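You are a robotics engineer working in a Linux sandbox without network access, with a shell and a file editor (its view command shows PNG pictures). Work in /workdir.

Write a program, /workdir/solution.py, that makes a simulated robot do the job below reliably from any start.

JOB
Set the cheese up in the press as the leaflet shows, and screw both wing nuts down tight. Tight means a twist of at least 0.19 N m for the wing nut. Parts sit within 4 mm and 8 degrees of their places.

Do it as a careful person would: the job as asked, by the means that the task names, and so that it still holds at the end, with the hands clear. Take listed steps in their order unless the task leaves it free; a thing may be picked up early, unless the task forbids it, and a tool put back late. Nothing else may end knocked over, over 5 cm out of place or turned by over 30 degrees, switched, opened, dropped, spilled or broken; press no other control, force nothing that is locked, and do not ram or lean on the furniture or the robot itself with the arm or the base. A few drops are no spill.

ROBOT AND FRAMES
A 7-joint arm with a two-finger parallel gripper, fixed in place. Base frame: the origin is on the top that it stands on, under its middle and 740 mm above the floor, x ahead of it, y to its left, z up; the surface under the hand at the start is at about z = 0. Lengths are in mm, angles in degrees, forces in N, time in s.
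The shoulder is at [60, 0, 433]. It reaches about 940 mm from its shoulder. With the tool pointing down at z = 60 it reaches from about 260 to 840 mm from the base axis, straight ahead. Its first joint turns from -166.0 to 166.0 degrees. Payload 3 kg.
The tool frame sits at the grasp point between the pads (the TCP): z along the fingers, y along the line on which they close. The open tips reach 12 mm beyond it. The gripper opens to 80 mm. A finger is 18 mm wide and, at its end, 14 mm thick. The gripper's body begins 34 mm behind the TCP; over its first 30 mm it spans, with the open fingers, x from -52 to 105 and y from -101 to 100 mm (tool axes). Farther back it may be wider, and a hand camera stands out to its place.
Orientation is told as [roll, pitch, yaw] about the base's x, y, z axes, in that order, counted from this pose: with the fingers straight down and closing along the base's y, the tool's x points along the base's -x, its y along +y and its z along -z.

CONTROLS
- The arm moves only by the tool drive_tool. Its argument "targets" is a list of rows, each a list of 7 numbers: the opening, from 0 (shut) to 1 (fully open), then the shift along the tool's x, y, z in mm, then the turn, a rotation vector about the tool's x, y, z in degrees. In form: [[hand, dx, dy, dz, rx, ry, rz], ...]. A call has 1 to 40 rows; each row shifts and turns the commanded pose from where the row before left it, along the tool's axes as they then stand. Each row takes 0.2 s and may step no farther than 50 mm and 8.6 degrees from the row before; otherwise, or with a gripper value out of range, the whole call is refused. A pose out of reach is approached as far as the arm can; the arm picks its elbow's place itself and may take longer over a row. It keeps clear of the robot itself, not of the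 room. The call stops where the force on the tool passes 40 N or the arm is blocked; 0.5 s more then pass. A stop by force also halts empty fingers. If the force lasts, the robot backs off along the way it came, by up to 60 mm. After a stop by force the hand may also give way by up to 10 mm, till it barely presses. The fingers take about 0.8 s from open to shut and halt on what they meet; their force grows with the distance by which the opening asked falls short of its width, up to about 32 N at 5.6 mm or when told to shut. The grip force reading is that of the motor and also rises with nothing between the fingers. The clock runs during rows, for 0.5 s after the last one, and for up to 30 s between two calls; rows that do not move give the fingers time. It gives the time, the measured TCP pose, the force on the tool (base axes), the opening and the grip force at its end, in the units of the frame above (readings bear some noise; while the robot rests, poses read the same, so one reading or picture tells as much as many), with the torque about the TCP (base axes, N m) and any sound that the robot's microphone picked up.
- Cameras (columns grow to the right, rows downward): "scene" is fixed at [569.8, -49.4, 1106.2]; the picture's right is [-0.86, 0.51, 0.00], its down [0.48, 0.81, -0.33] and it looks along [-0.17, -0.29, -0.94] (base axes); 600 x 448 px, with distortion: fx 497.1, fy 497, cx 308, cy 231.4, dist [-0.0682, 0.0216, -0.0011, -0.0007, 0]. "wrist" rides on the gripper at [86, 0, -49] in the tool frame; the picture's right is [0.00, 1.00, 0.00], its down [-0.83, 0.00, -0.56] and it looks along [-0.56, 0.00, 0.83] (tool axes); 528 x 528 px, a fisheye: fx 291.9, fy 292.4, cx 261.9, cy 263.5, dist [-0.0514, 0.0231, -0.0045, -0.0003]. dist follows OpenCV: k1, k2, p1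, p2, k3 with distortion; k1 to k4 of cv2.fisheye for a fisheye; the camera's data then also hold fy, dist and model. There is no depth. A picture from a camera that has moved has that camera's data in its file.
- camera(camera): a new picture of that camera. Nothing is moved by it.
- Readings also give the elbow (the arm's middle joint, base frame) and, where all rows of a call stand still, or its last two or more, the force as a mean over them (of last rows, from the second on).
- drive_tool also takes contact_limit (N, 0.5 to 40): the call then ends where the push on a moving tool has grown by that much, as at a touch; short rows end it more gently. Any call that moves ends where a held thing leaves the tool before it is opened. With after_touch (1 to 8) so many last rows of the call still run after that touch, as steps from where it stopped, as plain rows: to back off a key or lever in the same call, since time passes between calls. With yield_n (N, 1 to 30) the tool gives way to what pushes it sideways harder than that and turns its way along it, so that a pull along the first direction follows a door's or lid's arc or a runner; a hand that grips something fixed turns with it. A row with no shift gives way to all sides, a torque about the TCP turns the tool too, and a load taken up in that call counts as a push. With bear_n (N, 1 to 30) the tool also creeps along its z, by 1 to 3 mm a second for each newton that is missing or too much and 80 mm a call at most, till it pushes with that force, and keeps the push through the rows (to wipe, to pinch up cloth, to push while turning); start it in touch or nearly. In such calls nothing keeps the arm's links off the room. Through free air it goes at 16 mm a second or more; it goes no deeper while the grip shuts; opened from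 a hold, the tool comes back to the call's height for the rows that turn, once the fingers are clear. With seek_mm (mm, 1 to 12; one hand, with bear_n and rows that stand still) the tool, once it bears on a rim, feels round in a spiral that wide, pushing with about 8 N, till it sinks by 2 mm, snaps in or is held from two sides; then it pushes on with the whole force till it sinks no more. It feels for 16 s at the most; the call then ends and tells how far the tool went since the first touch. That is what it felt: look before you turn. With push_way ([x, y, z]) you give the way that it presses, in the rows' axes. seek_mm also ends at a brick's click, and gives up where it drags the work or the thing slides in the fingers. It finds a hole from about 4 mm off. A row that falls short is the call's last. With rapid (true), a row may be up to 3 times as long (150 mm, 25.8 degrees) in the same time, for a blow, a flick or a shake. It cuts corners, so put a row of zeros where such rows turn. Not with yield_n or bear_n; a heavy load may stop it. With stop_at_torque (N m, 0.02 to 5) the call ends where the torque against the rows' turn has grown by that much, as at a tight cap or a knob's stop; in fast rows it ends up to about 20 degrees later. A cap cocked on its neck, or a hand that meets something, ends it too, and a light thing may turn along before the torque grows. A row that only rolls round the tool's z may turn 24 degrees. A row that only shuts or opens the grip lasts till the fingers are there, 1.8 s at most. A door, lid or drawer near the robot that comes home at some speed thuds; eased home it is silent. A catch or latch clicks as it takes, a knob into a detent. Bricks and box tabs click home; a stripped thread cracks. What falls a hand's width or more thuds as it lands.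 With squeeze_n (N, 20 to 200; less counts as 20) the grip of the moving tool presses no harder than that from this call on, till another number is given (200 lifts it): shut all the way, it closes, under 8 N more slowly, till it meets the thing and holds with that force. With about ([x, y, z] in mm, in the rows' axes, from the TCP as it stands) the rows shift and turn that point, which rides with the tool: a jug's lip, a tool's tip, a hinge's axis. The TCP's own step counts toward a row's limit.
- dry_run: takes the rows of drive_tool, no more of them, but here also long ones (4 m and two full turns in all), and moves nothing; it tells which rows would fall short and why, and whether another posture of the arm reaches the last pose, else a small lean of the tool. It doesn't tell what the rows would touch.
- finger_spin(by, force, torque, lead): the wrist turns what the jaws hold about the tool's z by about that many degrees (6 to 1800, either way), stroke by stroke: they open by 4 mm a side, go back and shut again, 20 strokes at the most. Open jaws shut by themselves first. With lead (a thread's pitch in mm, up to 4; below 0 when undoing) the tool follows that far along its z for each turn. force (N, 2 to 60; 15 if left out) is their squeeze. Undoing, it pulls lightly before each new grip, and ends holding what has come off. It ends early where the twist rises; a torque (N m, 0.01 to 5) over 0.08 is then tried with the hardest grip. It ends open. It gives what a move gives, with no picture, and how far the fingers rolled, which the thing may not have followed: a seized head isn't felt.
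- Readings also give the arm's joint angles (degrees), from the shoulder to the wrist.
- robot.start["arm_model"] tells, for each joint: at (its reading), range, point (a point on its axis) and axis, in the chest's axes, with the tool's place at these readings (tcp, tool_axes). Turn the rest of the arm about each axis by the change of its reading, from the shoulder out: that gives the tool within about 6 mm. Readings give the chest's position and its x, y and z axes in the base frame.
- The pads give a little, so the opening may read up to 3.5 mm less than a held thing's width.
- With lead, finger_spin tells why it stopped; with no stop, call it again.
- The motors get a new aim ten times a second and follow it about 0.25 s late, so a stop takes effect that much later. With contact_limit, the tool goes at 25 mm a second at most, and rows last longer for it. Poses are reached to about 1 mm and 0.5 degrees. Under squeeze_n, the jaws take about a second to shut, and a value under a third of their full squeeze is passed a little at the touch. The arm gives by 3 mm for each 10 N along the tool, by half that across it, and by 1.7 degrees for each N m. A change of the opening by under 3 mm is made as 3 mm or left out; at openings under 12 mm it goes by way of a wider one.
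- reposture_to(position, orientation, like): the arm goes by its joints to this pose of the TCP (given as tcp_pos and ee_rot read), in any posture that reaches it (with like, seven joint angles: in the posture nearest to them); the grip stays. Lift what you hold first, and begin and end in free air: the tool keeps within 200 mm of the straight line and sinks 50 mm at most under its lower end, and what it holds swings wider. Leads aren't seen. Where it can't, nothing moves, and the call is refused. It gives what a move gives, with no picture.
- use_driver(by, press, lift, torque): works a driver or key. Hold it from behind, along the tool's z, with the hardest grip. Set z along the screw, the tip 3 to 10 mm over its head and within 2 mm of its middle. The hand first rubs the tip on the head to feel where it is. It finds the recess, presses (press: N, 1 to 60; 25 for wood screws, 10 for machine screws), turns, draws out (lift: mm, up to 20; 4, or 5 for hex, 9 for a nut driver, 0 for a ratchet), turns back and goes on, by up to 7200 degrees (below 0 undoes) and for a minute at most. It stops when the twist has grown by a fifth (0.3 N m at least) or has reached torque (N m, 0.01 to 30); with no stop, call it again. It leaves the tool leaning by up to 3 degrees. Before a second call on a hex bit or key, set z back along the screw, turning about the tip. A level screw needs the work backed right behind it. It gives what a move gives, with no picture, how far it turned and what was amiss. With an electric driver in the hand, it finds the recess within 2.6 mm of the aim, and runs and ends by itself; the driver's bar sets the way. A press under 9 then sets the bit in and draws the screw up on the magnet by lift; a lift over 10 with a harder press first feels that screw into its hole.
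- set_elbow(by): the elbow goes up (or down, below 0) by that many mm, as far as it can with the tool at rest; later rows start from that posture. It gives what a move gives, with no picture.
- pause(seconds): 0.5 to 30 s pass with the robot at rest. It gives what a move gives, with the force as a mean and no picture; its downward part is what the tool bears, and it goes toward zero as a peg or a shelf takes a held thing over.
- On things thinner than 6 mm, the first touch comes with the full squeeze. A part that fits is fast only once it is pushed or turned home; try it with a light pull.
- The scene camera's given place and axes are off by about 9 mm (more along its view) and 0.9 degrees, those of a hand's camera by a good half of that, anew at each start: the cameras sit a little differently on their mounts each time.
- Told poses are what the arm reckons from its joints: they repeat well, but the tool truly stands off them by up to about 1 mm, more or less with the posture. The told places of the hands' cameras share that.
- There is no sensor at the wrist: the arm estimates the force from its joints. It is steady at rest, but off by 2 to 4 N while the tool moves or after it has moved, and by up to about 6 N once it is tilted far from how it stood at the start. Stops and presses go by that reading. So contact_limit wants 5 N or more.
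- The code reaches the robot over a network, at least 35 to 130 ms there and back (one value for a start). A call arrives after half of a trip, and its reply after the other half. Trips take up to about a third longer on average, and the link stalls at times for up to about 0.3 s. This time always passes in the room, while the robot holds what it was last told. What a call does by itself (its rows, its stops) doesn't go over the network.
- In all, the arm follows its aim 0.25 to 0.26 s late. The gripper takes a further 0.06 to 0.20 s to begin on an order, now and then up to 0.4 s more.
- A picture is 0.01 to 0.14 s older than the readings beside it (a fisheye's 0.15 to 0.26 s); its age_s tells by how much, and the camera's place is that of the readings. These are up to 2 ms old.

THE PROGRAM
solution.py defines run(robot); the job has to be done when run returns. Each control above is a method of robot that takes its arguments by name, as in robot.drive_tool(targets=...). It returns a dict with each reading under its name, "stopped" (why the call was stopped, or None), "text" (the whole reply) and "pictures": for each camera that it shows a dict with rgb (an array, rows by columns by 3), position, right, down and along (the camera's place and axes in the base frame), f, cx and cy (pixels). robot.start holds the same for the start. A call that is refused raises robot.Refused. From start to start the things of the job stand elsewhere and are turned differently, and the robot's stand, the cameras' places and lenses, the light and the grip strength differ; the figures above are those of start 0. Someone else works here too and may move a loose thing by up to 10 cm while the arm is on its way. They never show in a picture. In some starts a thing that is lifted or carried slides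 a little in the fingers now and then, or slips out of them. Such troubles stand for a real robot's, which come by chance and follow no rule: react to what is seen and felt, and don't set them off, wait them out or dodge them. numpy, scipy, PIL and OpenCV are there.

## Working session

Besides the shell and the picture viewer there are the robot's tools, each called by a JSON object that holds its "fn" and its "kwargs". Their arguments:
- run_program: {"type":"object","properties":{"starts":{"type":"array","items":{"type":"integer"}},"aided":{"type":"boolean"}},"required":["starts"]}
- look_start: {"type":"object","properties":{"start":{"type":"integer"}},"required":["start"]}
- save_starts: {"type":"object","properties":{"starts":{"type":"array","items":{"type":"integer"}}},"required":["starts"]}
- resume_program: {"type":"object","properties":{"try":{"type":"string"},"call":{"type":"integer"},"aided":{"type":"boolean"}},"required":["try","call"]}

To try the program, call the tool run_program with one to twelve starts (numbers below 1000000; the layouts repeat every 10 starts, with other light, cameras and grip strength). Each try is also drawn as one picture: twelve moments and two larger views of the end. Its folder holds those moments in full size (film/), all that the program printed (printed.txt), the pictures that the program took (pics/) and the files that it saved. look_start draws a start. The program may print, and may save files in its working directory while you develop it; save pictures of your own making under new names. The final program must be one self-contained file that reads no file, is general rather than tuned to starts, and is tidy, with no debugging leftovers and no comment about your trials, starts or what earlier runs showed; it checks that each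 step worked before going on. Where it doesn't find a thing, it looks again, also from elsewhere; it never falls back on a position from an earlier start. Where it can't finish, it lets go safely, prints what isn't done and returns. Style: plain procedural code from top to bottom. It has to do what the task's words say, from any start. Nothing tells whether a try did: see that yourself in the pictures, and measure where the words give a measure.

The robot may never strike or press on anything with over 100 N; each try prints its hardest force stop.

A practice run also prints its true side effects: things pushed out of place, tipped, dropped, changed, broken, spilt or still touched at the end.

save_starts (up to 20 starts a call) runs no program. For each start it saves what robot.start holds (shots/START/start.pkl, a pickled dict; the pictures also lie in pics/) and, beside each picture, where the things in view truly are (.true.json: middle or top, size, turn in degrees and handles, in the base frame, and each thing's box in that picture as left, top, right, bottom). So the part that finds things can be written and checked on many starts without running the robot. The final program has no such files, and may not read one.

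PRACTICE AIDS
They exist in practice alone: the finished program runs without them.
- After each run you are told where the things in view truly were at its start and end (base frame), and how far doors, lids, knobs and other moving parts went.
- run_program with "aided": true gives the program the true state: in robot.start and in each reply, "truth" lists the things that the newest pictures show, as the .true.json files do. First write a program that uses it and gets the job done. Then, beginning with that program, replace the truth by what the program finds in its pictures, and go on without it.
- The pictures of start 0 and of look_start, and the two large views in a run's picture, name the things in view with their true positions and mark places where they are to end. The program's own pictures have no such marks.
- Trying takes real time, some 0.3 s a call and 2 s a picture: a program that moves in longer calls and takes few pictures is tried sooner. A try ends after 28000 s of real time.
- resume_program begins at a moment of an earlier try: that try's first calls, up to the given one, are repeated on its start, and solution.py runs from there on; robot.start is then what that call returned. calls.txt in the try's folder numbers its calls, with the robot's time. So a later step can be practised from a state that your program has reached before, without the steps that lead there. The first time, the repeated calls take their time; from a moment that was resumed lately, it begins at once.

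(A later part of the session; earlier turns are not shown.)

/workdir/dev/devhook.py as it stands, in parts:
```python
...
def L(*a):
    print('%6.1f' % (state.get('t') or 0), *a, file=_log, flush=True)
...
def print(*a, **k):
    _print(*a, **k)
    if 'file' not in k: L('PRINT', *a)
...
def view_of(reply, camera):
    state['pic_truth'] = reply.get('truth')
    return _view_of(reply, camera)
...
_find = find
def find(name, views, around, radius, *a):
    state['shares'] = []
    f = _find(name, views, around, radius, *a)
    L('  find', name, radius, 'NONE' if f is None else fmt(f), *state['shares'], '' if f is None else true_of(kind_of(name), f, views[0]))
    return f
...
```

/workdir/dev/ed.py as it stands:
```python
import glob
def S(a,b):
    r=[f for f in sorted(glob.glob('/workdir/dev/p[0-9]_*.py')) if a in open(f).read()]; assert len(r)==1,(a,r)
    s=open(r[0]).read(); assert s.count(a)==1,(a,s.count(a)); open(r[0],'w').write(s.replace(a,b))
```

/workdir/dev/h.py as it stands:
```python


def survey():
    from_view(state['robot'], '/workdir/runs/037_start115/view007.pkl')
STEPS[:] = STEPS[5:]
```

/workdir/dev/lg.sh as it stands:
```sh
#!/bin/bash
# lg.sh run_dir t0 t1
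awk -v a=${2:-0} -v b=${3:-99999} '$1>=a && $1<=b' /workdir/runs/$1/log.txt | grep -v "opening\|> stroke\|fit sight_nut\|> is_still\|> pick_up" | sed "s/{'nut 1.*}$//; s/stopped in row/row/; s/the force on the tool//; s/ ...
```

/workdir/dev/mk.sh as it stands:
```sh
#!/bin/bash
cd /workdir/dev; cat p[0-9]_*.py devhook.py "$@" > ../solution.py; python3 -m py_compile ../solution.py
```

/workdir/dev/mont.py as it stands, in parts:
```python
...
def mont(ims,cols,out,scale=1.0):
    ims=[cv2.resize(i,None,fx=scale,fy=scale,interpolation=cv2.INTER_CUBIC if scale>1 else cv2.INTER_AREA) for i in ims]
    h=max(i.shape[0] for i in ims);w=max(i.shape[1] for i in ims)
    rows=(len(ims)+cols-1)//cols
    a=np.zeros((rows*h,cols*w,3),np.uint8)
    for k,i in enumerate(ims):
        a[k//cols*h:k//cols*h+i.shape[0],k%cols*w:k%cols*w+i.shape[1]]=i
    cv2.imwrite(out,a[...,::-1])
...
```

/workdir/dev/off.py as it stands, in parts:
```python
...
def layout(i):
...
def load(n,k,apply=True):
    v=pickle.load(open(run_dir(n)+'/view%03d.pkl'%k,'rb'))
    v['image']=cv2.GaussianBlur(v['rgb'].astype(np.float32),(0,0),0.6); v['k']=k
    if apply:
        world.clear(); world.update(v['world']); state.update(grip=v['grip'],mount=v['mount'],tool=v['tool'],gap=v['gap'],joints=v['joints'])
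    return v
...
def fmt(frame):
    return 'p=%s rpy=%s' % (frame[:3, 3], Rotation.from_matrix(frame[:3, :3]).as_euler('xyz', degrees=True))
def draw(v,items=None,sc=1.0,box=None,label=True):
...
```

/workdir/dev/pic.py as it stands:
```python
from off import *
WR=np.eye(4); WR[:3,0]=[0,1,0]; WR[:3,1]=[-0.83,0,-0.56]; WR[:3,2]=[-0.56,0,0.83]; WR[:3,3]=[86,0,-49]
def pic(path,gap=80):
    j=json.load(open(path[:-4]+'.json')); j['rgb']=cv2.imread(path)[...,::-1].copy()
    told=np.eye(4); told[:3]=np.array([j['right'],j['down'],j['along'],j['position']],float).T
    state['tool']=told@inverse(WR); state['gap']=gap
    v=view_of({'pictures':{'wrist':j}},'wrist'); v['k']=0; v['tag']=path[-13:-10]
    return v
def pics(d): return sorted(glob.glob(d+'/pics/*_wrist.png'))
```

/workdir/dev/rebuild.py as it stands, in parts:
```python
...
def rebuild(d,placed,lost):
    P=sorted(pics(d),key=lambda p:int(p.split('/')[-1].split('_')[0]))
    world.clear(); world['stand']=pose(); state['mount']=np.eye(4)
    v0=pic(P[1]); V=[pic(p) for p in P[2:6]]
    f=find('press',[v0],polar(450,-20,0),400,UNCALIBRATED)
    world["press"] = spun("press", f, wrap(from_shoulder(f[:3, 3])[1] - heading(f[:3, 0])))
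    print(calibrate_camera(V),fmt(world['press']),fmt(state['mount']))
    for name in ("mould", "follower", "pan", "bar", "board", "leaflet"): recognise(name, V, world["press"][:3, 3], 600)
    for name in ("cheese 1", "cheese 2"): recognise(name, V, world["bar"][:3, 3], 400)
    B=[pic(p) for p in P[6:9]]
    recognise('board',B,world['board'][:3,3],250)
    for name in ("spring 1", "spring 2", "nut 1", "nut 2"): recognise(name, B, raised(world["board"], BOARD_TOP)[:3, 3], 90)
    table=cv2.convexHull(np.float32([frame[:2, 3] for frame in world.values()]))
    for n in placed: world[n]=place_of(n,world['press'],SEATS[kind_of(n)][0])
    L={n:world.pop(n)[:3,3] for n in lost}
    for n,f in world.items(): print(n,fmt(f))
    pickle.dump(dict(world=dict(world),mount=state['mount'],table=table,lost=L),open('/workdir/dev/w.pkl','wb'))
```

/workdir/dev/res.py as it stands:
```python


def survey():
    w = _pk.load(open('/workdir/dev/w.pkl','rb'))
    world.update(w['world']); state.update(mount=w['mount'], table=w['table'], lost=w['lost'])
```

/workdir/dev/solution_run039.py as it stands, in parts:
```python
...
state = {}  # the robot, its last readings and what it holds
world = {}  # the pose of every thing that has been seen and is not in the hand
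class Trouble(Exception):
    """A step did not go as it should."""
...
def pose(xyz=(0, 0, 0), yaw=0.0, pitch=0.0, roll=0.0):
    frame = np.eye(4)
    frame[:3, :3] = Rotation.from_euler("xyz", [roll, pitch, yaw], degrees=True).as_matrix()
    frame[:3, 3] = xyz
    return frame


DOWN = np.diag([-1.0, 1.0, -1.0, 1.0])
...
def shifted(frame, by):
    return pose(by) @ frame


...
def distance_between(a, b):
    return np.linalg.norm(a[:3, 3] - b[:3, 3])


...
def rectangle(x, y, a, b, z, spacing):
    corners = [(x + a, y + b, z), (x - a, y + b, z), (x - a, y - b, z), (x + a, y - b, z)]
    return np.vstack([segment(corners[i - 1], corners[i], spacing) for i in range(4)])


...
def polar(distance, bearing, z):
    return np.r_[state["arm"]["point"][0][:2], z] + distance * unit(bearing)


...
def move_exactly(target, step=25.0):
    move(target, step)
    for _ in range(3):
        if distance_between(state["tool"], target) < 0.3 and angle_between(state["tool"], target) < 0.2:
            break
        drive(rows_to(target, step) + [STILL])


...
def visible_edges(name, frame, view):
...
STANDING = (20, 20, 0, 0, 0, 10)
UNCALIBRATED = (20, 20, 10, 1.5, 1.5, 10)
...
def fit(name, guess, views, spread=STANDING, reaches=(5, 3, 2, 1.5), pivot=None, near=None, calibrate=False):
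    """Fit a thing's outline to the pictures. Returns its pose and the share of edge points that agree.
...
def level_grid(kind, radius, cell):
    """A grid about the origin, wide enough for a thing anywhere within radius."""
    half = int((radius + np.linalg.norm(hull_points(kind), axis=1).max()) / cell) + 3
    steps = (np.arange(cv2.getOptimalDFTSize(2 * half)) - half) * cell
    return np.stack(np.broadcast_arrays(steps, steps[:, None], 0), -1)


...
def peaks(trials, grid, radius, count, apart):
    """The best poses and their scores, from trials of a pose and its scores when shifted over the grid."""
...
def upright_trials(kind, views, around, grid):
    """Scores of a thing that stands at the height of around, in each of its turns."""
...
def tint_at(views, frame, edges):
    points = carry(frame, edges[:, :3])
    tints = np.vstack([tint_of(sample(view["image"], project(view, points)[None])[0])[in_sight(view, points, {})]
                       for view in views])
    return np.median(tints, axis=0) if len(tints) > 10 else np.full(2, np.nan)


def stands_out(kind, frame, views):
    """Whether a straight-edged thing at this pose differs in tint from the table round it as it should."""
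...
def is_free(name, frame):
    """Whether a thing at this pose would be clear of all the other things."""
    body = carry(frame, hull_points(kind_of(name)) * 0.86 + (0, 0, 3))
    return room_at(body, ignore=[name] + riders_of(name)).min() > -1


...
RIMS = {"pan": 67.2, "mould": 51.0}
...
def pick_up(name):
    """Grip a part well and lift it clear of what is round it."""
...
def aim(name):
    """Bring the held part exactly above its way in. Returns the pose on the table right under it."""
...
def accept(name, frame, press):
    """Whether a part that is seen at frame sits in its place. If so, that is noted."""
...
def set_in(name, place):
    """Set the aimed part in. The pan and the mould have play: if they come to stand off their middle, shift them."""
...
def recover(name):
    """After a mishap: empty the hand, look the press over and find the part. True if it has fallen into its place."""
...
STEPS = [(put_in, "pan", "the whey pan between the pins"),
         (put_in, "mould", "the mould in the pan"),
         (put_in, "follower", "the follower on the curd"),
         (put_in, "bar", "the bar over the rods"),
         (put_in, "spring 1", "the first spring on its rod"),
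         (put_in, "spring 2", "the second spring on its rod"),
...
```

View /workdir/v/a.png

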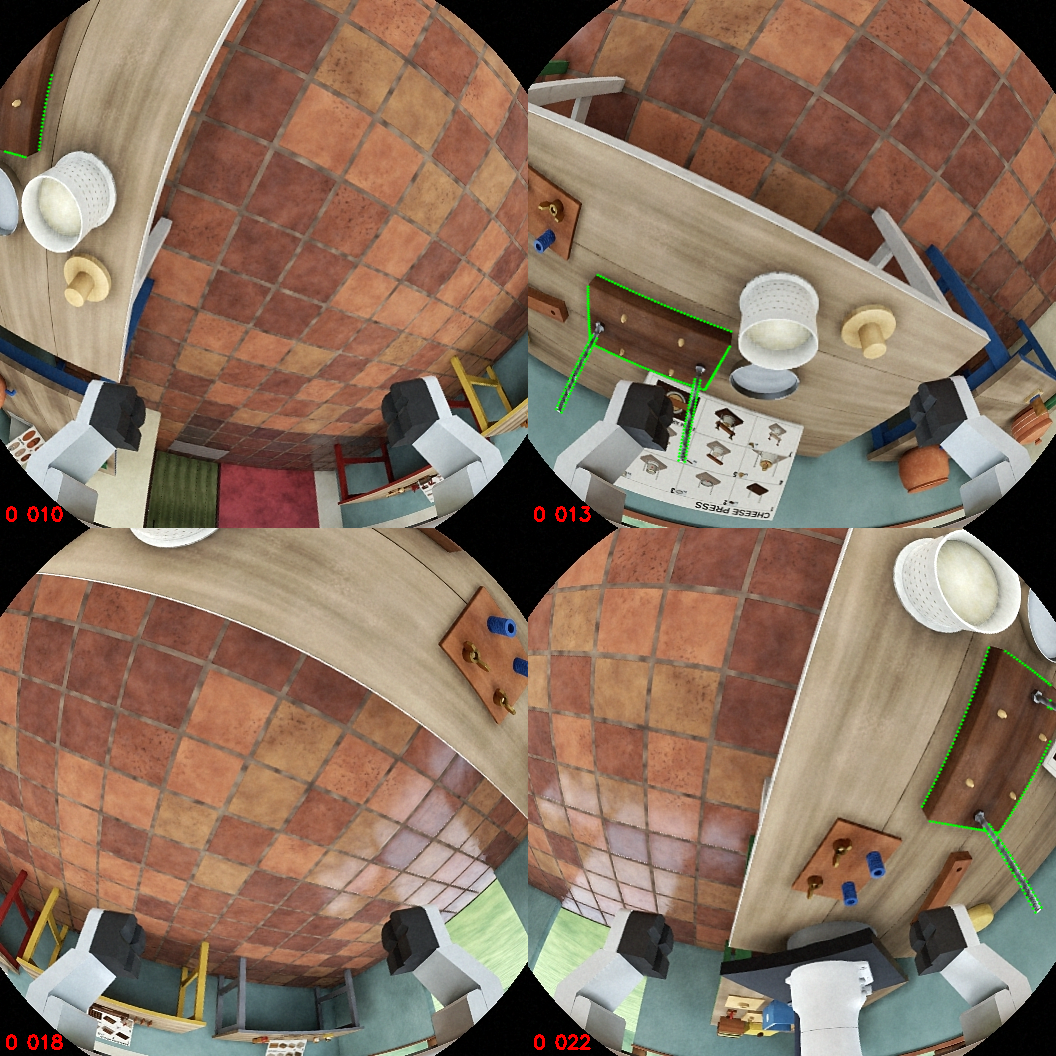

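```bash
cd /workdir/dev; cat > t52.py <<'E'
from pic import *
d='/workdir/runs/039_start120'
P=sorted(pics(d),key=lambda p:int(p.split('/')[-1].split('_')[0]))
world.clear(); world['stand']=pose(); state['mount']=np.eye(4); state['grip']=None
ims=[]
for k in (1,6):
    v=pic(P[k]); views=[v]; around=np.r_[v['tool'][:2,3],0]
    cell=4; grid=level_grid('press',400,cell); items={}
    for guess, score in peaks(upright_trials('press', views, around, grid), grid, 400, 5, 40):
        ok=is_free('press', guess), stands_out('press', guess, views)
        frame, share = fit('press', guess, views, UNCALIBRATED)
        f2,s2=fit('press', guess, views, UNCALIBRATED,(8,5,3,2,1.5))
        print(k,'%.2f'%score,ok,fmt(guess),'share %.2f'%share,fmt(frame),len(visible_edges('press',frame,v)),'| %.2f'%s2)
        if all(ok) and share>0.3: items['press %d'%len(items)]=frame
    ims.append(draw(v,items))
mont(ims,2,'/workdir/v/a.png')
E
python3 t52.py
```

```text
1 0.31 (np.True_, np.True_) p=[ 342.67 -422.44    0.  ] rpy=[  0.   0. 138.] share 0.44 p=[ 345.06 -425.72  -11.3 ] rpy=[ -0.72   2.63 137.78] 260 | 0.83
1 0.22 (np.True_, np.True_) p=[ 382.67 -458.44    0.  ] rpy=[  0.   0. 138.] share 0.30 p=[ 384.72 -462.35   -9.31] rpy=[  1.51   2.37 137.57] 262 | 0.41
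1 0.20 (np.True_, np.False_) p=[ 458.67 -258.44    0.  ] rpy=[  0.   0. 135.] share 0.52 p=[ 468.99 -253.16  -18.59] rpy=[ -2.33  -0.1  135.57] 192 | 0.51
1 0.19 (np.True_, np.False_) p=[ 510.67 -310.44    0.  ] rpy=[  0.   0. 135.] share 0.43 p=[ 524.23 -306.62  -19.82] rpy=[ -3.29   0.98 135.09] 248 | 0.47
1 0.19 (np.True_, np.True_) p=[ 302.67 -386.44    0.  ] rpy=[  0.   0. 138.] share 0.27 p=[ 302.47 -388.65   -9.79] rpy=[  0.53  -2.17 138.85] 236 | 0.42
6 0.34 (np.True_, np.True_) p=[ 343.08 -422.96    0.  ] rpy=[  0.   0. 138.] share 0.42 p=[ 347.08 -426.84   -8.42] rpy=[ -0.85   2.84 137.69] 260 | 0.72
6 0.22 (np.True_, np.False_) p=[ 427.08 -270.96    0.  ] rpy=[  0.   0. 138.] share 0.43 p=[ 429.34 -272.24    2.56] rpy=[  7.23  -5.29 139.51] 198 | 0.39
6 0.21 (np.True_, np.True_) p=[ 383.08 -458.96    0.  ] rpy=[  0.   0. 138.] share 0.34 p=[ 382.27 -457.74   -9.55] rpy=[ -1.     3.63 137.49] 259 | 0.42
6 0.21 (np.True_, np.True_) p=[ 307.08 -466.96    0.  ] rpy=[  0.   0. 138.] share 0.24 p=[ 308.48 -468.79   -8.91] rpy=[  1.02   0.81 138.39] 258 | 0.25
6 0.20 (np.True_, np.True_) p=[ 279.08 -426.96    0.  ] rpy=[ 0.  0. 48.] share 0.28 p=[ 282.84 -430.99   -4.54] rpy=[-0.96  0.99 48.29] 257 | 0.26
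```

View /workdir/v/a.png

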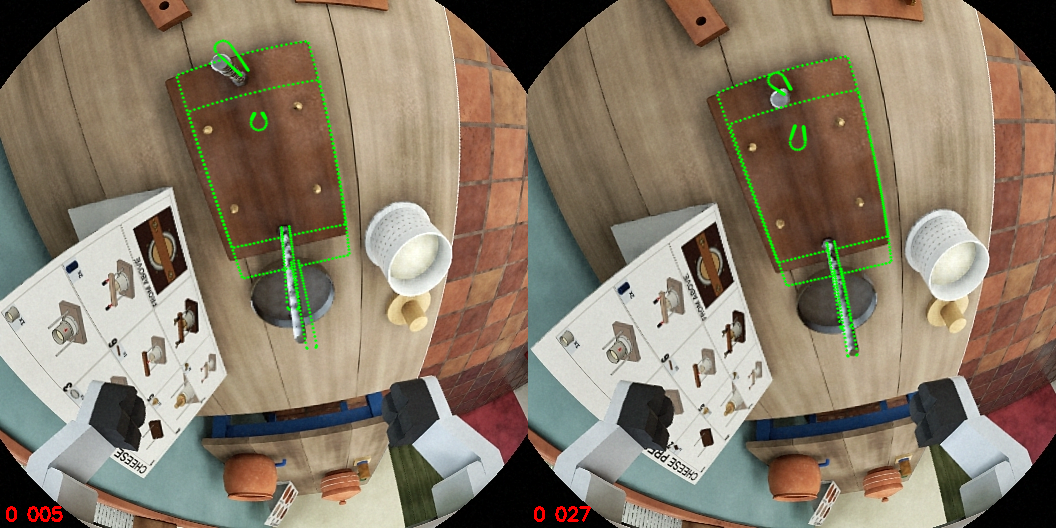

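```bash
cd /workdir/dev; cat > t53.py <<'E'
from pic import *
import sys,re
part=int(sys.argv[1])
runs={}
for d in sorted(glob.glob('/workdir/runs/0*_start*')):
    n=int(d.split('/')[-1][:3]); s=int(d.split('start')[-1])
    if n in (23,24,25,27,33,34,39) and len(pics(d))>6: runs[s]=d
for i,(s,d) in enumerate(sorted(runs.items())):
    if i%2!=part: continue
    true=layout(s)['press']
    P=sorted(pics(d),key=lambda p:int(p.split('/')[-1].split('_')[0]))
    world.clear(); world['stand']=pose(); state['mount']=np.eye(4); state['grip']=None
    v=pic(P[1]); views=[v]; around=np.r_[v['tool'][:2,3],0]
    grid=level_grid('press',400,4); T=[]; F=[]
    for guess, score in peaks(upright_trials('press', views, around, grid), grid, 400, 5, 40):
        if not (score>0.1 and is_free('press', guess) and stands_out('press', guess, views)): continue
        r=[fit('press', guess, views, (20, 20, 10, 1.5, 1.5, 10),re) for re in ((5,3,2,1.5),(8,5,3,2,1.5),(12,8,5,3,2,1.5))]
        (T if distance_between(guess,true)<25 else F).append((score,*[x[1] for x in r],np.linalg.norm((r[2][0]-true)[:2,3])))
    print(s,'true',np.round(T[0],2) if T else None,'false',np.round(np.max(F,0)[:4],2) if F else None,flush=True)
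E
(python3 t53.py 0 > o1.txt 2>&1 &  python3 t53.py 1 > o2.txt 2>&1; wait); cat o1.txt o2.txt | sort -n
```

```text
53 true [0.55 0.72 0.72 0.78 8.72] false [0.29 0.38 0.44 0.4 ]
54 true [0.42 0.95 0.95 0.95 9.53] false [0.24 0.38 0.43 0.43]
55 true [0.49 0.88 0.88 0.88 1.93] false [0.31 0.34 0.37 0.42]
56 true [0.44 0.88 0.88 0.88 4.93] false [0.24 0.4  0.38 0.39]
57 true [0.34 0.53 0.89 0.88 5.37] false None
58 true [0.44 0.88 0.88 0.88 5.51] false [0.28 0.44 0.4  0.68]
59 true [0.36 0.61 0.66 0.77 1.33] false [0.24 0.47 0.68 0.68]
60 true [0.41 0.92 0.92 0.91 7.31] false [0.22 0.37 0.4  0.4 ]
61 true [0.32 0.84 0.84 0.84 3.71] false [0.17 0.36 0.39 0.4 ]
62 true [0.48 0.84 0.84 0.84 4.41] false [0.26 0.46 0.36 0.46]
63 true [0.4  0.82 0.82 0.8  3.35] false [0.21 0.34 0.33 0.37]
64 true [0.47 0.88 0.88 0.88 0.93] false [0.24 0.4  0.41 0.4 ]
65 true [0.5  0.92 0.92 0.92 4.04] false [0.32 0.38 0.4  0.43]
66 true [0.38 0.71 0.91 0.91 2.6 ] false [0.22 0.33 0.34 0.35]
67 true [0.44 0.85 0.87 0.85 3.7 ] false [0.26 0.29 0.39 0.39]
68 true [0.43 0.91 0.91 0.9  0.69] false [0.26 0.4  0.34 0.64]
69 true [0.43 0.88 0.89 0.89 3.6 ] false [0.25 0.37 0.41 0.48]
70 true [0.35 0.9  0.9  0.9  6.66] false [0.23 0.41 0.42 0.43]
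71 true [0.45 0.74 0.74 0.74 3.13] false [0.27 0.31 0.38 0.36]
72 true [ 0.52  0.85  0.86  0.85 12.3 ] false [0.28 0.43 0.45 0.53]
73 true [0.48 0.56 0.58 0.85 1.28] false [0.29 0.37 0.45 0.44]
74 true [0.48 0.87 0.88 0.88 5.74] false [0.26 0.38 0.46 0.45]
75 true [0.46 0.83 0.82 0.82 3.84] false [0.29 0.37 0.38 0.46]
76 true [0.31 0.84 0.84 0.84 6.66] false [0.2  0.34 0.34 0.37]
77 true [0.4  0.9  0.9  0.89 8.7 ] false [0.23 0.39 0.39 0.36]
78 true [0.49 0.86 0.87 0.87 3.17] false [0.24 0.23 0.23 0.24]
79 true [0.4  0.82 0.81 0.81 4.68] false [0.23 0.39 0.4  0.39]
80 true [0.5  0.88 0.89 0.88 5.35] false [0.29 0.4  0.4  0.41]
81 true [0.46 0.58 0.67 0.66 5.52] false [0.26 0.33 0.33 0.32]
82 true [0.38 0.82 0.82 0.81 5.44] false [0.21 0.42 0.43 0.43]
83 true [0.48 0.63 0.86 0.86 6.11] false [0.26 0.38 0.35 0.37]
84 true [0.51 0.89 0.88 0.86 6.38] false [0.26 0.4  0.4  0.37]
85 true [0.46 0.89 0.9  0.89 6.73] false [0.3  0.35 0.39 0.4 ]
86 true [0.41 0.85 0.84 0.84 4.87] false [0.22 0.32 0.36 0.29]
87 true [0.43 0.93 0.93 0.93 3.22] false [0.24 0.4  0.41 0.42]
88 true [0.48 0.9  0.9  0.9  4.02] false [0.25 0.43 0.34 0.31]
89 true [0.4  0.81 0.8  0.82 9.37] false [0.22 0.41 0.41 0.42]
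90 true [0.48 0.88 0.88 0.88 2.48] false [0.27 0.37 0.41 0.4 ]
91 true [0.42 0.88 0.89 0.89 9.4 ] false [0.25 0.36 0.38 0.35]
92 true [0.3  0.86 0.85 0.86 4.15] false [0.22 0.49 0.77 0.75]
93 true [0.48 0.54 0.83 0.82 7.25] false [0.26 0.34 0.35 0.35]
94 true [ 0.5   0.91  0.9   0.9  10.27] false [0.27 0.45 0.46 0.46]
95 true [0.43 0.82 0.81 0.82 5.1 ] false [0.26 0.35 0.37 0.41]
96 true [0.46 0.91 0.91 0.91 2.88] false [0.23 0.36 0.31 0.39]
97 true [0.4  0.85 0.85 0.85 1.44] false [0.24 0.26 0.3  0.25]
98 true [0.3  0.84 0.83 0.81 5.09] false None
99 true None false None
100 true [0.42 0.88 0.88 0.88 4.46] false [0.24 0.37 0.37 0.36]
101 true [ 0.43  0.89  0.89  0.9  11.  ] false [0.24 0.4  0.42 0.43]
102 true [0.52 0.87 0.85 0.83 3.11] false [0.27 0.37 0.44 0.47]
103 true [0.48 0.58 0.58 0.56 6.46] false [0.28 0.37 0.31 0.34]
104 true [0.46 0.94 0.94 0.94 1.17] false [0.25 0.44 0.42 0.45]
105 true [0.38 0.8  0.8  0.8  1.47] false [0.23 0.35 0.38 0.41]
106 true [0.41 0.79 0.89 0.89 6.66] false [0.22 0.35 0.33 0.31]
107 true [0.44 0.87 0.87 0.87 1.37] false [0.24 0.32 0.4  0.39]
108 true [0.47 0.72 0.9  0.9  2.18] false [0.27 0.49 0.63 0.64]
109 true [0.5  0.83 0.83 0.82 6.73] false [0.27 0.39 0.39 0.46]
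110 true [0.46 0.86 0.85 0.86 6.05] false [0.26 0.45 0.4  0.79]
111 true [0.48 0.89 0.88 0.89 5.99] false [0.29 0.35 0.36 0.37]
112 true [0.54 0.86 0.86 0.86 7.14] false [0.27 0.46 0.45 0.46]
113 true [0.46 0.8  0.83 0.82 2.58] false [0.24 0.34 0.38 0.37]
114 true [0.39 0.84 0.84 0.84 3.88] false [0.22 0.35 0.41 0.41]
115 true [0.44 0.85 0.85 0.85 9.97] false [0.27 0.37 0.37 0.41]
116 true [0.47 0.66 0.72 0.91 9.05] false [0.25 0.34 0.4  0.37]
117 true [0.44 0.85 0.84 0.85 6.92] false [0.26 0.34 0.36 0.36]
118 true [0.46 0.85 0.85 0.86 5.98] false [0.26 0.46 0.46 0.4 ]
119 true [0.46 0.9  0.9  0.9  6.99] false [0.25 0.45 0.45 0.45]
120 true [0.31 0.44 0.83 0.91 6.04] false [0.22 0.3  0.42 0.42]
121 true [0.44 0.82 0.83 0.82 4.57] false [0.24 0.34 0.32 0.31]
122 true [0.49 0.82 0.81 0.82 7.2 ] false [0.26 0.44 0.44 0.47]
123 true [0.47 0.5  0.48 0.64 6.01] false [0.25 0.39 0.41 0.38]
124 true [0.44 0.92 0.92 0.92 3.98] false [0.25 0.38 0.39 0.41]
125 true [ 0.48  0.68  0.69  0.87 13.17] false [0.3  0.41 0.43 0.44]
126 true [0.38 0.93 0.93 0.93 7.07] false [0.2  0.38 0.38 0.34]
127 true [0.52 0.58 0.84 0.91 2.28] false [0.28 0.37 0.4  0.37]
128 true [0.47 0.9  0.87 0.9  9.02] false [0.23 0.44 0.43 0.44]
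129 true [0.3  0.44 0.62 0.82 9.  ] false [0.22 0.45 0.68 0.81]
```

```bash
cd /workdir/dev; rm -rf old6; mkdir old6; cp p[0-9]_*.py old6/
python3 - <<'E'
from ed import S
S('''UNCALIBRATED = (20, 20, 10, 1.5, 1.5, 10)
FREE = (8, 8, 8, 8, 8, 8)
''','''FREE = (8, 8, 8, 8, 8, 8)
# How far, in pixels, edges are looked for in each round of a fit while the camera's true place is not known.
WIDE = (12, 8, 5, 3, 2, 1.5)
UNCALIBRATED = {"spread": (20, 20, 10, 1.5, 1.5, 10), "reaches": WIDE}
''')
S('def find(name, views, around, radius, spread=STANDING):','def find(name, views, around, radius, **fitting):')
S('''            frame, share = fit(name, guess, views, spread)
''','''            frame, share = fit(name, guess, views, **fitting)
''')
S('reaches=(12, 8, 5, 3, 2, 1.5), calibrate=True','reaches=WIDE, calibrate=True')
S('polar(400, 0, 0), 700, UNCALIBRATED)','polar(400, 0, 0), 700, **UNCALIBRATED)')
S('place, 400, UNCALIBRATED)','place, 400, **UNCALIBRATED)')
E
sed -i 's/^def find(name, views, around, radius, \*a):/def find(name, views, around, radius, **a):/; s/f = _find(name, views, around, radius, \*a)/f = _find(name, views, around, radius, **a)/' devhook.py
sed -i 's/400,UNCALIBRATED)/400,**UNCALIBRATED)/' rebuild.py
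cat > t54.py <<'E'
from pic import *
import sys,re
part=int(sys.argv[1])
runs={}
for d in sorted(glob.glob('/workdir/runs/0*_start*')):
    n=int(d.split('/')[-1][:3]); s=int(d.split('start')[-1])
    if n in (33,34,39) and len(pics(d))>6: runs[s]=d
for i,(s,d) in enumerate(sorted(runs.items())):
    if i%2!=part: continue
    true=layout(s)['press']
    world.clear(); world['stand']=pose(); state['mount']=np.eye(4); state['grip']=None
    w=pic(d+'/pics/000_wrist.png')
    j=json.load(open(d+'/pics/000_scene.json')); j['rgb']=cv2.imread(d+'/pics/000_scene.png')[...,::-1].copy()
    sc=view_of({'pictures':{'scene':j}},'scene'); out=[]
    for v in (w,sc):
        for re in ((5,3,2,1.5),WIDE):
            f=find('press',[v],polar(400,0,0),700,spread=UNCALIBRATED['spread'],reaches=re)
            out.append('  -' if f is None else '%3.0f'%distance_between(f,true))
    print(s,'wrist old/new',*out[:2],' scene old/new',*out[2:],flush=True)
E
(python3 t54.py 0 > o1.txt 2>&1 &  python3 t54.py 1 > o2.txt 2>&1; wait); cat o1.txt o2.txt | sort -n
```

```text
95 wrist old/new  10  10  scene old/new   8   9
96 wrist old/new   5   2  scene old/new  18  18
97 wrist old/new   1   2  scene old/new  13  13
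98 wrist old/new   8   8  scene old/new  28  28
99 wrist old/new   5   5  scene old/new 618 613
100 wrist old/new   5   5  scene old/new 745 718
101 wrist old/new   -   -  scene old/new  22  23
102 wrist old/new   4   4  scene old/new  17  15
103 wrist old/new   5   5  scene old/new  16  16
104 wrist old/new   0   0  scene old/new   9   4
105 wrist old/new   1   1  scene old/new  19  19
106 wrist old/new   4   4  scene old/new   4   4
107 wrist old/new   2   2  scene old/new  14  15
108 wrist old/new   1   1  scene old/new  16  16
109 wrist old/new   7   7  scene old/new  17  16
110 wrist old/new   6   6  scene old/new  27  32
111 wrist old/new   6   6  scene old/new  34  38
112 wrist old/new   6   6  scene old/new  27  27
113 wrist old/new   2   2  scene old/new  22  24
114 wrist old/new   -   -  scene old/new   4   4
115 wrist old/new   9   9  scene old/new  22  22
116 wrist old/new  14   5  scene old/new  19  18
117 wrist old/new   7   7  scene old/new  24  11
118 wrist old/new   8   8  scene old/new   7   8
119 wrist old/new   7   7  scene old/new  54  56
120 wrist old/new   6   5  scene old/new  31  32
121 wrist old/new   6   6  scene old/new   3   4
122 wrist old/new   5   5  scene old/new  28  35
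123 wrist old/new   -   -  scene old/new   7   7
124 wrist old/new   3   3  scene old/new   7   7
125 wrist old/new   -   -  scene old/new  14  14
126 wrist old/new   7   7  scene old/new  12  15
127 wrist old/new   3   3  scene old/new   -   -
128 wrist old/new  11  11  scene old/new   7   7
129 wrist old/new   9   9  scene old/new   5  18
```

```bash
cd /workdir/dev; ./lg.sh 033_start99 0 75 170 | grep -v travelled | head -40; cat > t55.py <<'E'
from pic import *
d='/workdir/runs/033_start99'
P=sorted(pics(d),key=lambda p:int(p.split('/')[-1].split('_')[0]))
print([p[-13:-10] for p in P[:8]])
true=layout(99)['press']; world.clear(); world['stand']=pose()
ims=[]
for p in P[:3]:
    v=pic(p)
    inside, outside = rectangle(0, 0, 121, 76, 31, 8), rectangle(0, 0, 154, 109, 0, 8)
    print(fmt(v['tool']@DOWN), tint_at([v],true,inside), tint_at([v],true,outside), stands_out('press',true,[v]))
    ims.append(draw(v,{'press':true}))
mont(ims,3,'/workdir/v/a.png')
E
python3 t55.py
```

```text
['000', '007', '016', '019', '023', '028', '032', '037']
p=[478.58 -76.   285.11] rpy=[ 0.05 -0.1  -0.03] [ 0.39 -0.32] [ 0.18 -0.23] True
p=[ 49.38 399.82 340.58] rpy=[ 0.14 -0.42 91.39] [nan nan] [nan nan] False
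p=[ 481.75 -153.68  340.86] rpy=[  0.12  -0.33 -19.93] [ 0.37 -0.29] [ 0.17 -0.23] Trueawk: fatal: cannot open file `/workdir/runs/033_start99/log.txt' for reading: No such file or directory
```

```bash
cd /workdir/dev
python3 - <<'E'
from ed import S
S('''            "nut": [(-65, 0, -12), (-30, 35, -12), (-30, -35, -12)]}
''','''            "nut": [(-65, 0, -12), (-30, 35, -12), (-30, -35, -12)]}
# The parts that no rod holds in the middle.
LOOSE = ("pan", "mould", "follower")
''')
S('spread = (5, 5, 1, 0, 0, 0) if kind in RIMS else','spread = (5, 5, 1, 0, 0, 0) if kind in LOOSE else')
S('''    """Set the aimed part in. The pan and the mould have play: if they come to stand off their middle, shift them."""''',
  '''    """Set the aimed part in. If a loose one comes to stand off its middle, take it again and shift it."""''')
S('if name not in RIMS or np.linalg.norm(off) < allowed:','if name not in LOOSE or np.linalg.norm(off) < allowed:')
S('if name not in RIMS and accept(name, world[name], world["press"]):','if name not in LOOSE and accept(name, world[name], world["press"]):')
E
python3 -c "
from rebuild import *
rebuild('/workdir/runs/039_start122',['pan','mould'],['follower'])
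w=pickle.load(open('w.pkl','rb'))
w['world']['mould'][:2,3]+=(0.4,1.3); w['world']['follower']=pose((905,133,0)); w['lost']={}
pickle.dump(w,open('w.pkl','wb'))" | head -3
(cat res.py; cat <<'E'
_lead = lead_in
def lead_in(name, place):
    bias = (1.3, 1.3, 0)
    return _lead(name, shifted(place, bias))
def again(name):
    global lead_in
    lead_in = _lead
    L('--- recover with the follower in the mould')
    assert not recover(name)
    pick_up(name); set_in(name, aim(name))
STEPS[:] = STEPS[2:3] + [(again, 'follower', '')]
E
) > h.py; ./mk.sh h.py; sed -n '118,124p' /workdir/runs/039_start122/calls.txt
```

```text
True p=[546.95 -69.39   0.  ] rpy=[ 0.    0.   -8.79] p=[-2.13  1.66  4.33] rpy=[-0.21  0.76 -0.  ]
stand p=[0. 0. 0.] rpy=[0. 0. 0.]
press p=[546.95 -69.39   0.  ] rpy=[ 0.    0.   -8.79]
118 180.9 s drive_tool
119 182.9 s drive_tool
120 184.3 s reposture_to
121 185.5 s reposture_to
122 186.7 s reposture_to
123 187.8 s pause
124 187.8 s camera
```

{"fn": "resume_program", "kwargs": {"try": "039_start122", "call": 123, "aided": true}}

```text
start 122: the program ran to its end; ended at 358 s after 121 calls; force stops 0; side effects: none; picture: runs/044_start122/film.png
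truly, at the start (base frame, mm): press base middle [547.0, -70.0, 110.0], turned 170.0 degrees; whey pan middle [787.0, -68.0, 10.0], turned 180.0 degrees; cheese mould middle [709.0, 156.0, 43.0], turned 174.0 degrees; wooden follower middle [905.0, 133.0, 30.0], turned -159.0 degrees; press bar middle [224.0, -162.0, 12.0], turned 169.0 degrees; press spring middle [330.0, 64.0, 28.0], turned -163.0 degrees; press spring middle [253.0, 41.0, 28.0], turned -163.0 degrees; wing nut middle [316.0, 128.0, 24.0], turned -163.0 degrees; wing nut middle [229.0, 102.0, 24.0], turned -163.0 degrees; peg board middle [283.0, 82.0, 10.0], turned -163.0 degrees
truly, at the end (base frame, mm): press base middle [547.0, -70.0, 110.0], turned 170.0 degrees; whey pan middle [546.0, -69.0, 42.0], turned -175.0 degrees; cheese mould middle [547.0, -68.0, 78.0], turned -179.0 degrees; wooden follower middle [546.0, -68.0, 118.0], turned 168.0 degrees; press bar middle [224.0, -162.0, 12.0], turned 169.0 degrees; press spring middle [330.0, 64.0, 28.0], turned -163.0 degrees; press spring middle [253.0, 41.0, 28.0], turned -163.0 degrees; wing nut middle [316.0, 128.0, 24.0], turned -163.0 degrees; wing nut middle [229.0, 102.0, 24.0], turned -163.0 degrees
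The cheese is set up in the press and both wing nuts are tight.
```

```bash
cd /workdir/dev; cp solution_run039.py ../solution.py; ./lg.sh $(ls ../runs | tail -1) 0 9999 220 | grep -v "travelled\|circle_press\|look_round"
```

```text
 187.8 > grip follower 
 191.9 swing off [ 16.6 62.9 -9.3 81.1 -4.1 2.3 -161. ] [ 15. 62.7 -8.2 80.9 -11.3 2.3 -155.7]
 192.9 look 0 is_still_there p=[850.8 132.9 125.4] rpy=[ 0.1 35.1 -179.8] gap 53.4
 192.9 find follower 140 p=[815.9 131.2 0. ] rpy=[0. 0. 0.] 0.64 0.06 TRUE [816.0, 133.0, 30.0] foot 0.0 yaw -159.0 tilt 0
 192.9 > search_for follower 
 207.6 find_fallen follower 180 p=[816.1 134.1 -0.5] rpy=[ 0.3 -0.1 -0. ] 0.79 0.79 0.79 0.79 0.79 0.79 0.79 0.79 0.43 0.79 0.79 0.79 0.13 0.14 0.2 0.21 0.21 0.17 0.13 0.12 0.11 TRUE [816.0, 133.0, 30.0] foot 0.0 yaw -15
 215.3 look 4 is_still_there p=[816.6 134.7 137.8] rpy=[ -0.3 0. 150. ] gap 53.4
 215.3 find follower 140 p=[815.9 131.8 0. ] rpy=[0. 0. 0.] 0.82 0.05 0.1 0.05 TRUE [816.0, 133.0, 30.0] foot 0.0 yaw -159.0 tilt 0
 220.3 drive feel_to 11 : p=[814.8, 131.6, 47.7] rot=[0.2, 0.2, 150.1] F=[-0.9, 0.4, -0.4] gap=60.2 q=[9, 76, 2, 53, -2, 51, -139] 
 223.0 look 5 grip p=[814.9 130.9 48. ] rpy=[ -0.1 -0.2 150.1] gap 37.4
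 223.0 fit_near sits_in_hand follower p=[815. 130. 0.8] rpy=[ -0. -0.8 150.1] 0.81 change p=[-0.2 2. 0.8] rpy=[-0. -0.8 0. ] TRUE [815.0, 131.0, 30.0] foot 0.0 yaw -159.0 tilt 0
 226.5 > aim follower 
 235.3 look 6 sight_way_in p=[546.7 -67.5 186.4] rpy=[ 0. 0.6 126.3] gap 37.4
 235.3 fit_near sits_in_hand follower p=[546.7 -69. 138.9] rpy=[ 0.1 0. 126.3] 0.75 change p=[-0. 0.1 -0.3] rpy=[-0. 0. -0.] TRUE [547.0, -68.0, 168.0] foot 137.0 yaw 177.0 tilt 1
 235.3 fit check_press press p=[546.7 -71. 0. ] rpy=[ 0. 0. -8.6] 0.72 change p=[-0. -1.7 0. ] rpy=[0. 0. 0.2] TRUE [547.0, -70.0, 110.0] foot 0.0 yaw 170.0 tilt 0
 240.6 > lead_in follower 
 244.3 drive feel_to 15 : p=[548.5, -66.8, 135.9] rot=[0.0, 0.2, 126.1] F=[-0.1, 0.3, -0.8] gap=37.4 q=[-9, 25, 1, 137, -2, 18, -133] row 15: touch
 247.0 > check_seat follower 
 248.1 look 7 check_seat p=[548.7 -67.3 236.3] rpy=[ -0.4 0.6 126.1] gap 53.4
 248.1 fit check_press press p=[546.8 -71. 0. ] rpy=[ 0. 0. -8.5] 0.73 change p=[ 0.1 -1.6 0. ] rpy=[0. 0. 0.3] TRUE [547.0, -70.0, 110.0] foot 0.0 yaw 170.0 tilt 0
 248.1 fit_near check_seat follower p=[548.2 -67.7 87.9] rpy=[ 0. 0. 126.1] 0.78 change p=[ 1.8 -3.1 -0.1] rpy=[0. 0. 0.] TRUE [548.0, -67.0, 118.0] foot 88.0 yaw 177.0 tilt 0
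 248.1 > take_again 
 253.4 drive feel_to 21 : p=[548.4, -65.4, 135.5] rot=[-0.3, 0.6, 126.1] F=[-0.8, -0.3, 0.2] gap=53.4 q=[-10, 25, 2, 138, -3, 17, -131] 
 259.8 > lead_in follower 
 261.4 drive feel_to 4 : p=[546.9, -69.1, 135.5] rot=[-0.4, 0.5, 126.0] F=[-1.2, -1.0, 1.7] gap=37.4 q=[-10, 25, 2, 138, -3, 17, -132] row 4: touch
 264.2 > check_seat follower 
 265.2 look 8 check_seat p=[546.3 -69.2 235.2] rpy=[ -0.4 0.5 126. ] gap 53.4
 265.2 fit check_press press p=[546.6 -70.8 0. ] rpy=[ 0. 0. -8.5] 0.71 change p=[-0.1 -1.4 0. ] rpy=[0. 0. 0.3] TRUE [547.0, -70.0, 110.0] foot 0.0 yaw 170.0 tilt 0
 265.2 fit_near check_seat follower p=[547.3 -70.8 87.9] rpy=[ 0. 0. 126.] 0.78 change p=[-0.4 -0.6 -0.1] rpy=[0. 0. 0.] TRUE [548.0, -70.0, 118.0] foot 88.0 yaw 176.0 tilt 0
 265.2 --- recover with the follower in the mould
 265.2 > back_off 
 269.8 drive back_off 7 {'contact_limit': 20}: p=[546.7, -69.0, 295.4] rot=[-0.4, 0.5, 126.0] F=[-0.3, -0.2, 1.0] gap=53.4 q=[-12, 2, 4, 138, 0, 39, -134] 
 269.8 > locate_press 
 290.2 find press 160 p=[547. -69.7 0. ] rpy=[ 0. 0. 171.2] 0.78 TRUE [547.0, -70.0, 110.0] foot 0.0 yaw 170.0 tilt 0
 290.2 > search_for follower 
 305.3 find_fallen follower 180 p=[547.2 -69.9 87.4] rpy=[-0.1 -0.2 0. ] 0.57 0.25 0.46 0.28 0.26 0.23 0.32 0.34 0.28 0.27 0.2 0.2 0.29 0.29 0.23 0.25 0.26 0.26 0.23 0.16 0.2 TRUE [548.0, -70.0, 118.0] foot 88.0 yaw 176.
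 305.3 > grip follower 
 312.2 look 16 is_still_there p=[547. -69.6 225.7] rpy=[ -0.2 0.1 135. ] gap 53.4
 312.2 find follower 140 p=[547.3 -70.7 87.4] rpy=[0. 0. 0.] 0.74 0.16 0.14 0.11 TRUE [548.0, -70.0, 118.0] foot 88.0 yaw 176.0 tilt 0
 317.0 drive feel_to 10 : p=[547.4, -71.0, 135.9] rot=[0.0, 0.0, 135.0] F=[-1.0, 1.5, -0.2] gap=60.2 q=[-9, 25, 1, 137, -1, 18, -142] 
 319.7 look 17 grip p=[547.4 -71. 136. ] rpy=[ 0. 0. 135.] gap 37.1
 319.7 fit_near sits_in_hand follower p=[547.2 -72.2 88.7] rpy=[ 0. -0.5 135. ] 0.81 change p=[-1. 1.1 1.2] rpy=[-0. -0.5 0. ] TRUE [547.0, -70.0, 118.0] foot 88.0 yaw 177.0 tilt 0
 322.8 > aim follower 
 325.7 look 18 sight_way_in p=[546.9 -68.5 187. ] rpy=[ 0.1 0.5 126.2] gap 37.1
 325.7 fit_near sits_in_hand follower p=[546.1 -69.3 139.4] rpy=[ 0.1 -0.3 126.2] 0.78 change p=[ 1. 0. -0.4] rpy=[-0. -0.3 -0. ] TRUE [547.0, -68.0, 169.0] foot 138.0 yaw 168.0 tilt 0
 325.7 fit check_press press p=[546.6 -71.3 0. ] rpy=[ 0. 0. -8.6] 0.77 change p=[-0.1 -1.9 0. ] rpy=[0. 0. 0.2] TRUE [547.0, -70.0, 110.0] foot 0.0 yaw 170.0 tilt 0
 330.9 > lead_in follower 
 334.5 drive feel_to 15 : p=[548.6, -67.9, 136.3] rot=[0.2, 0.7, 126.2] F=[-1.2, -1.6, 1.8] gap=37.1 q=[-8, 25, 0, 137, -2, 17, -132] row 15: touch
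 337.2 > check_seat follower 
 338.3 look 19 check_seat p=[547.3 -68.1 236.5] rpy=[ 0.2 0.7 126.2] gap 53.1
 338.3 fit check_press press p=[546.6 -70.8 0. ] rpy=[ 0. 0. -8.5] 0.72 change p=[-0.1 -1.5 0. ] rpy=[0. 0. 0.2] TRUE [547.0, -70.0, 110.0] foot 0.0 yaw 170.0 tilt 0
 338.3 fit_near check_seat follower p=[547.9 -68.5 88.1] rpy=[ 0. 0. 126.2] 0.78 change p=[ 1.1 -2.3 0.1] rpy=[ 0. 0. -0.] TRUE [548.0, -68.0, 118.0] foot 88.0 yaw 168.0 tilt 0
 338.3 > take_again 
 343.6 drive feel_to 21 : p=[550.0, -68.4, 135.4] rot=[0.2, 0.7, 126.2] F=[-0.6, -2.0, 1.5] gap=53.1 q=[-9, 26, 1, 137, -3, 17, -131] 
 350.6 > lead_in follower 
 352.2 drive feel_to 4 : p=[546.4, -69.8, 135.1] rot=[-0.2, 0.9, 126.0] F=[-0.4, -0.3, 1.9] gap=37.1 q=[-10, 25, 1, 138, -4, 16, -131] row 4: touch
 354.9 > check_seat follower 
 356.0 look 20 check_seat p=[546.4 -69.4 235.2] rpy=[ -0.2 0.9 126. ] gap 53.1
 356.0 fit check_press press p=[546.7 -71.1 0. ] rpy=[ 0. 0. -8.6] 0.76 change p=[-0. -1.8 0. ] rpy=[0. 0. 0.2] TRUE [547.0, -70.0, 110.0] foot 0.0 yaw 170.0 tilt 0
 356.0 fit_near check_seat follower p=[545.3 -69.7 88.3] rpy=[ 0. 0. 126.] 0.78 change p=[2. 0.2 0.3] rpy=[0. 0. 0.] TRUE [546.0, -68.0, 118.0] foot 88.0 yaw 168.0 tilt 0
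 358.1 PRINT The cheese is set up in the press and both wing nuts are tight.
```

```bash
cd /workdir/dev
python3 - <<'E'
from ed import S
S('''        raise Trouble(f"the fingers met something above the {held[0]}")
''','''        raise Trouble(f"the fingers met something above the {held[0]}")
    move_exactly(hand, 2)
''')
E
cat p[0-9]_*.py > ../solution.py; cd ..; python3 -m py_compile solution.py; awk 'length>120' solution.py | wc -l; grep -n "open(\|pickle\|truth" solution.py; diff dev/solution_run039.py solution.py; cp solution.py dev/solution_run045.py; md5sum solution.py
```

```text
0
702d701
< UNCALIBRATED = (20, 20, 10, 1.5, 1.5, 10)
703a703,705
> # How far, in pixels, edges are looked for in each round of a fit while the camera's true place is not known.
> WIDE = (12, 8, 5, 3, 2, 1.5)
> UNCALIBRATED = {"spread": (20, 20, 10, 1.5, 1.5, 10), "reaches": WIDE}
912c914
< def find(name, views, around, radius, spread=STANDING):
---
> def find(name, views, around, radius, **fitting):
919c921
<             frame, share = fit(name, guess, views, spread)
---
>             frame, share = fit(name, guess, views, **fitting)
1010c1012
<             frame, share = fit("press", frame, views, reaches=(12, 8, 5, 3, 2, 1.5), calibrate=True)
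---
>             frame, share = fit("press", frame, views, reaches=WIDE, calibrate=True)
1018c1020
<     hints = [find("press", [view_of(state["robot"].start, camera)], polar(400, 0, 0), 700, UNCALIBRATED)
---
>     hints = [find("press", [view_of(state["robot"].start, camera)], polar(400, 0, 0), 700, **UNCALIBRATED)
1025c1027
<         frame = find("press", [look()], place, 400, UNCALIBRATED)
---
>         frame = find("press", [look()], place, 400, **UNCALIBRATED)
1374a1377,1378
> # The parts that no rod holds in the middle.
> LOOSE = ("pan", "mould", "follower")
1474c1478
<     spread = (5, 5, 1, 0, 0, 0) if kind in RIMS else (3, 3, 5, 0, 0, 0) if kind == "spring" else (5, 5, 3, 2, 2, 1)
---
>     spread = (5, 5, 1, 0, 0, 0) if kind in LOOSE else (3, 3, 5, 0, 0, 0) if kind == "spring" else (5, 5, 3, 2, 2, 1)
1483a1488
>     move_exactly(hand, 2)
1491c1496
<     """Set the aimed part in. The pan and the mould have play: if they come to stand off their middle, shift them."""
---
>     """Set the aimed part in. If a loose one comes to stand off its middle, take it again and shift it."""
1497c1502
<         if name not in RIMS or np.linalg.norm(off) < allowed:
---
>         if name not in LOOSE or np.linalg.norm(off) < allowed:
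1531c1536
<         if name not in RIMS and accept(name, world[name], world["press"]):
---
>         if name not in LOOSE and accept(name, world[name], world["press"]):
b040ad56fe8a3429409395388c26daa3  solution.py
```

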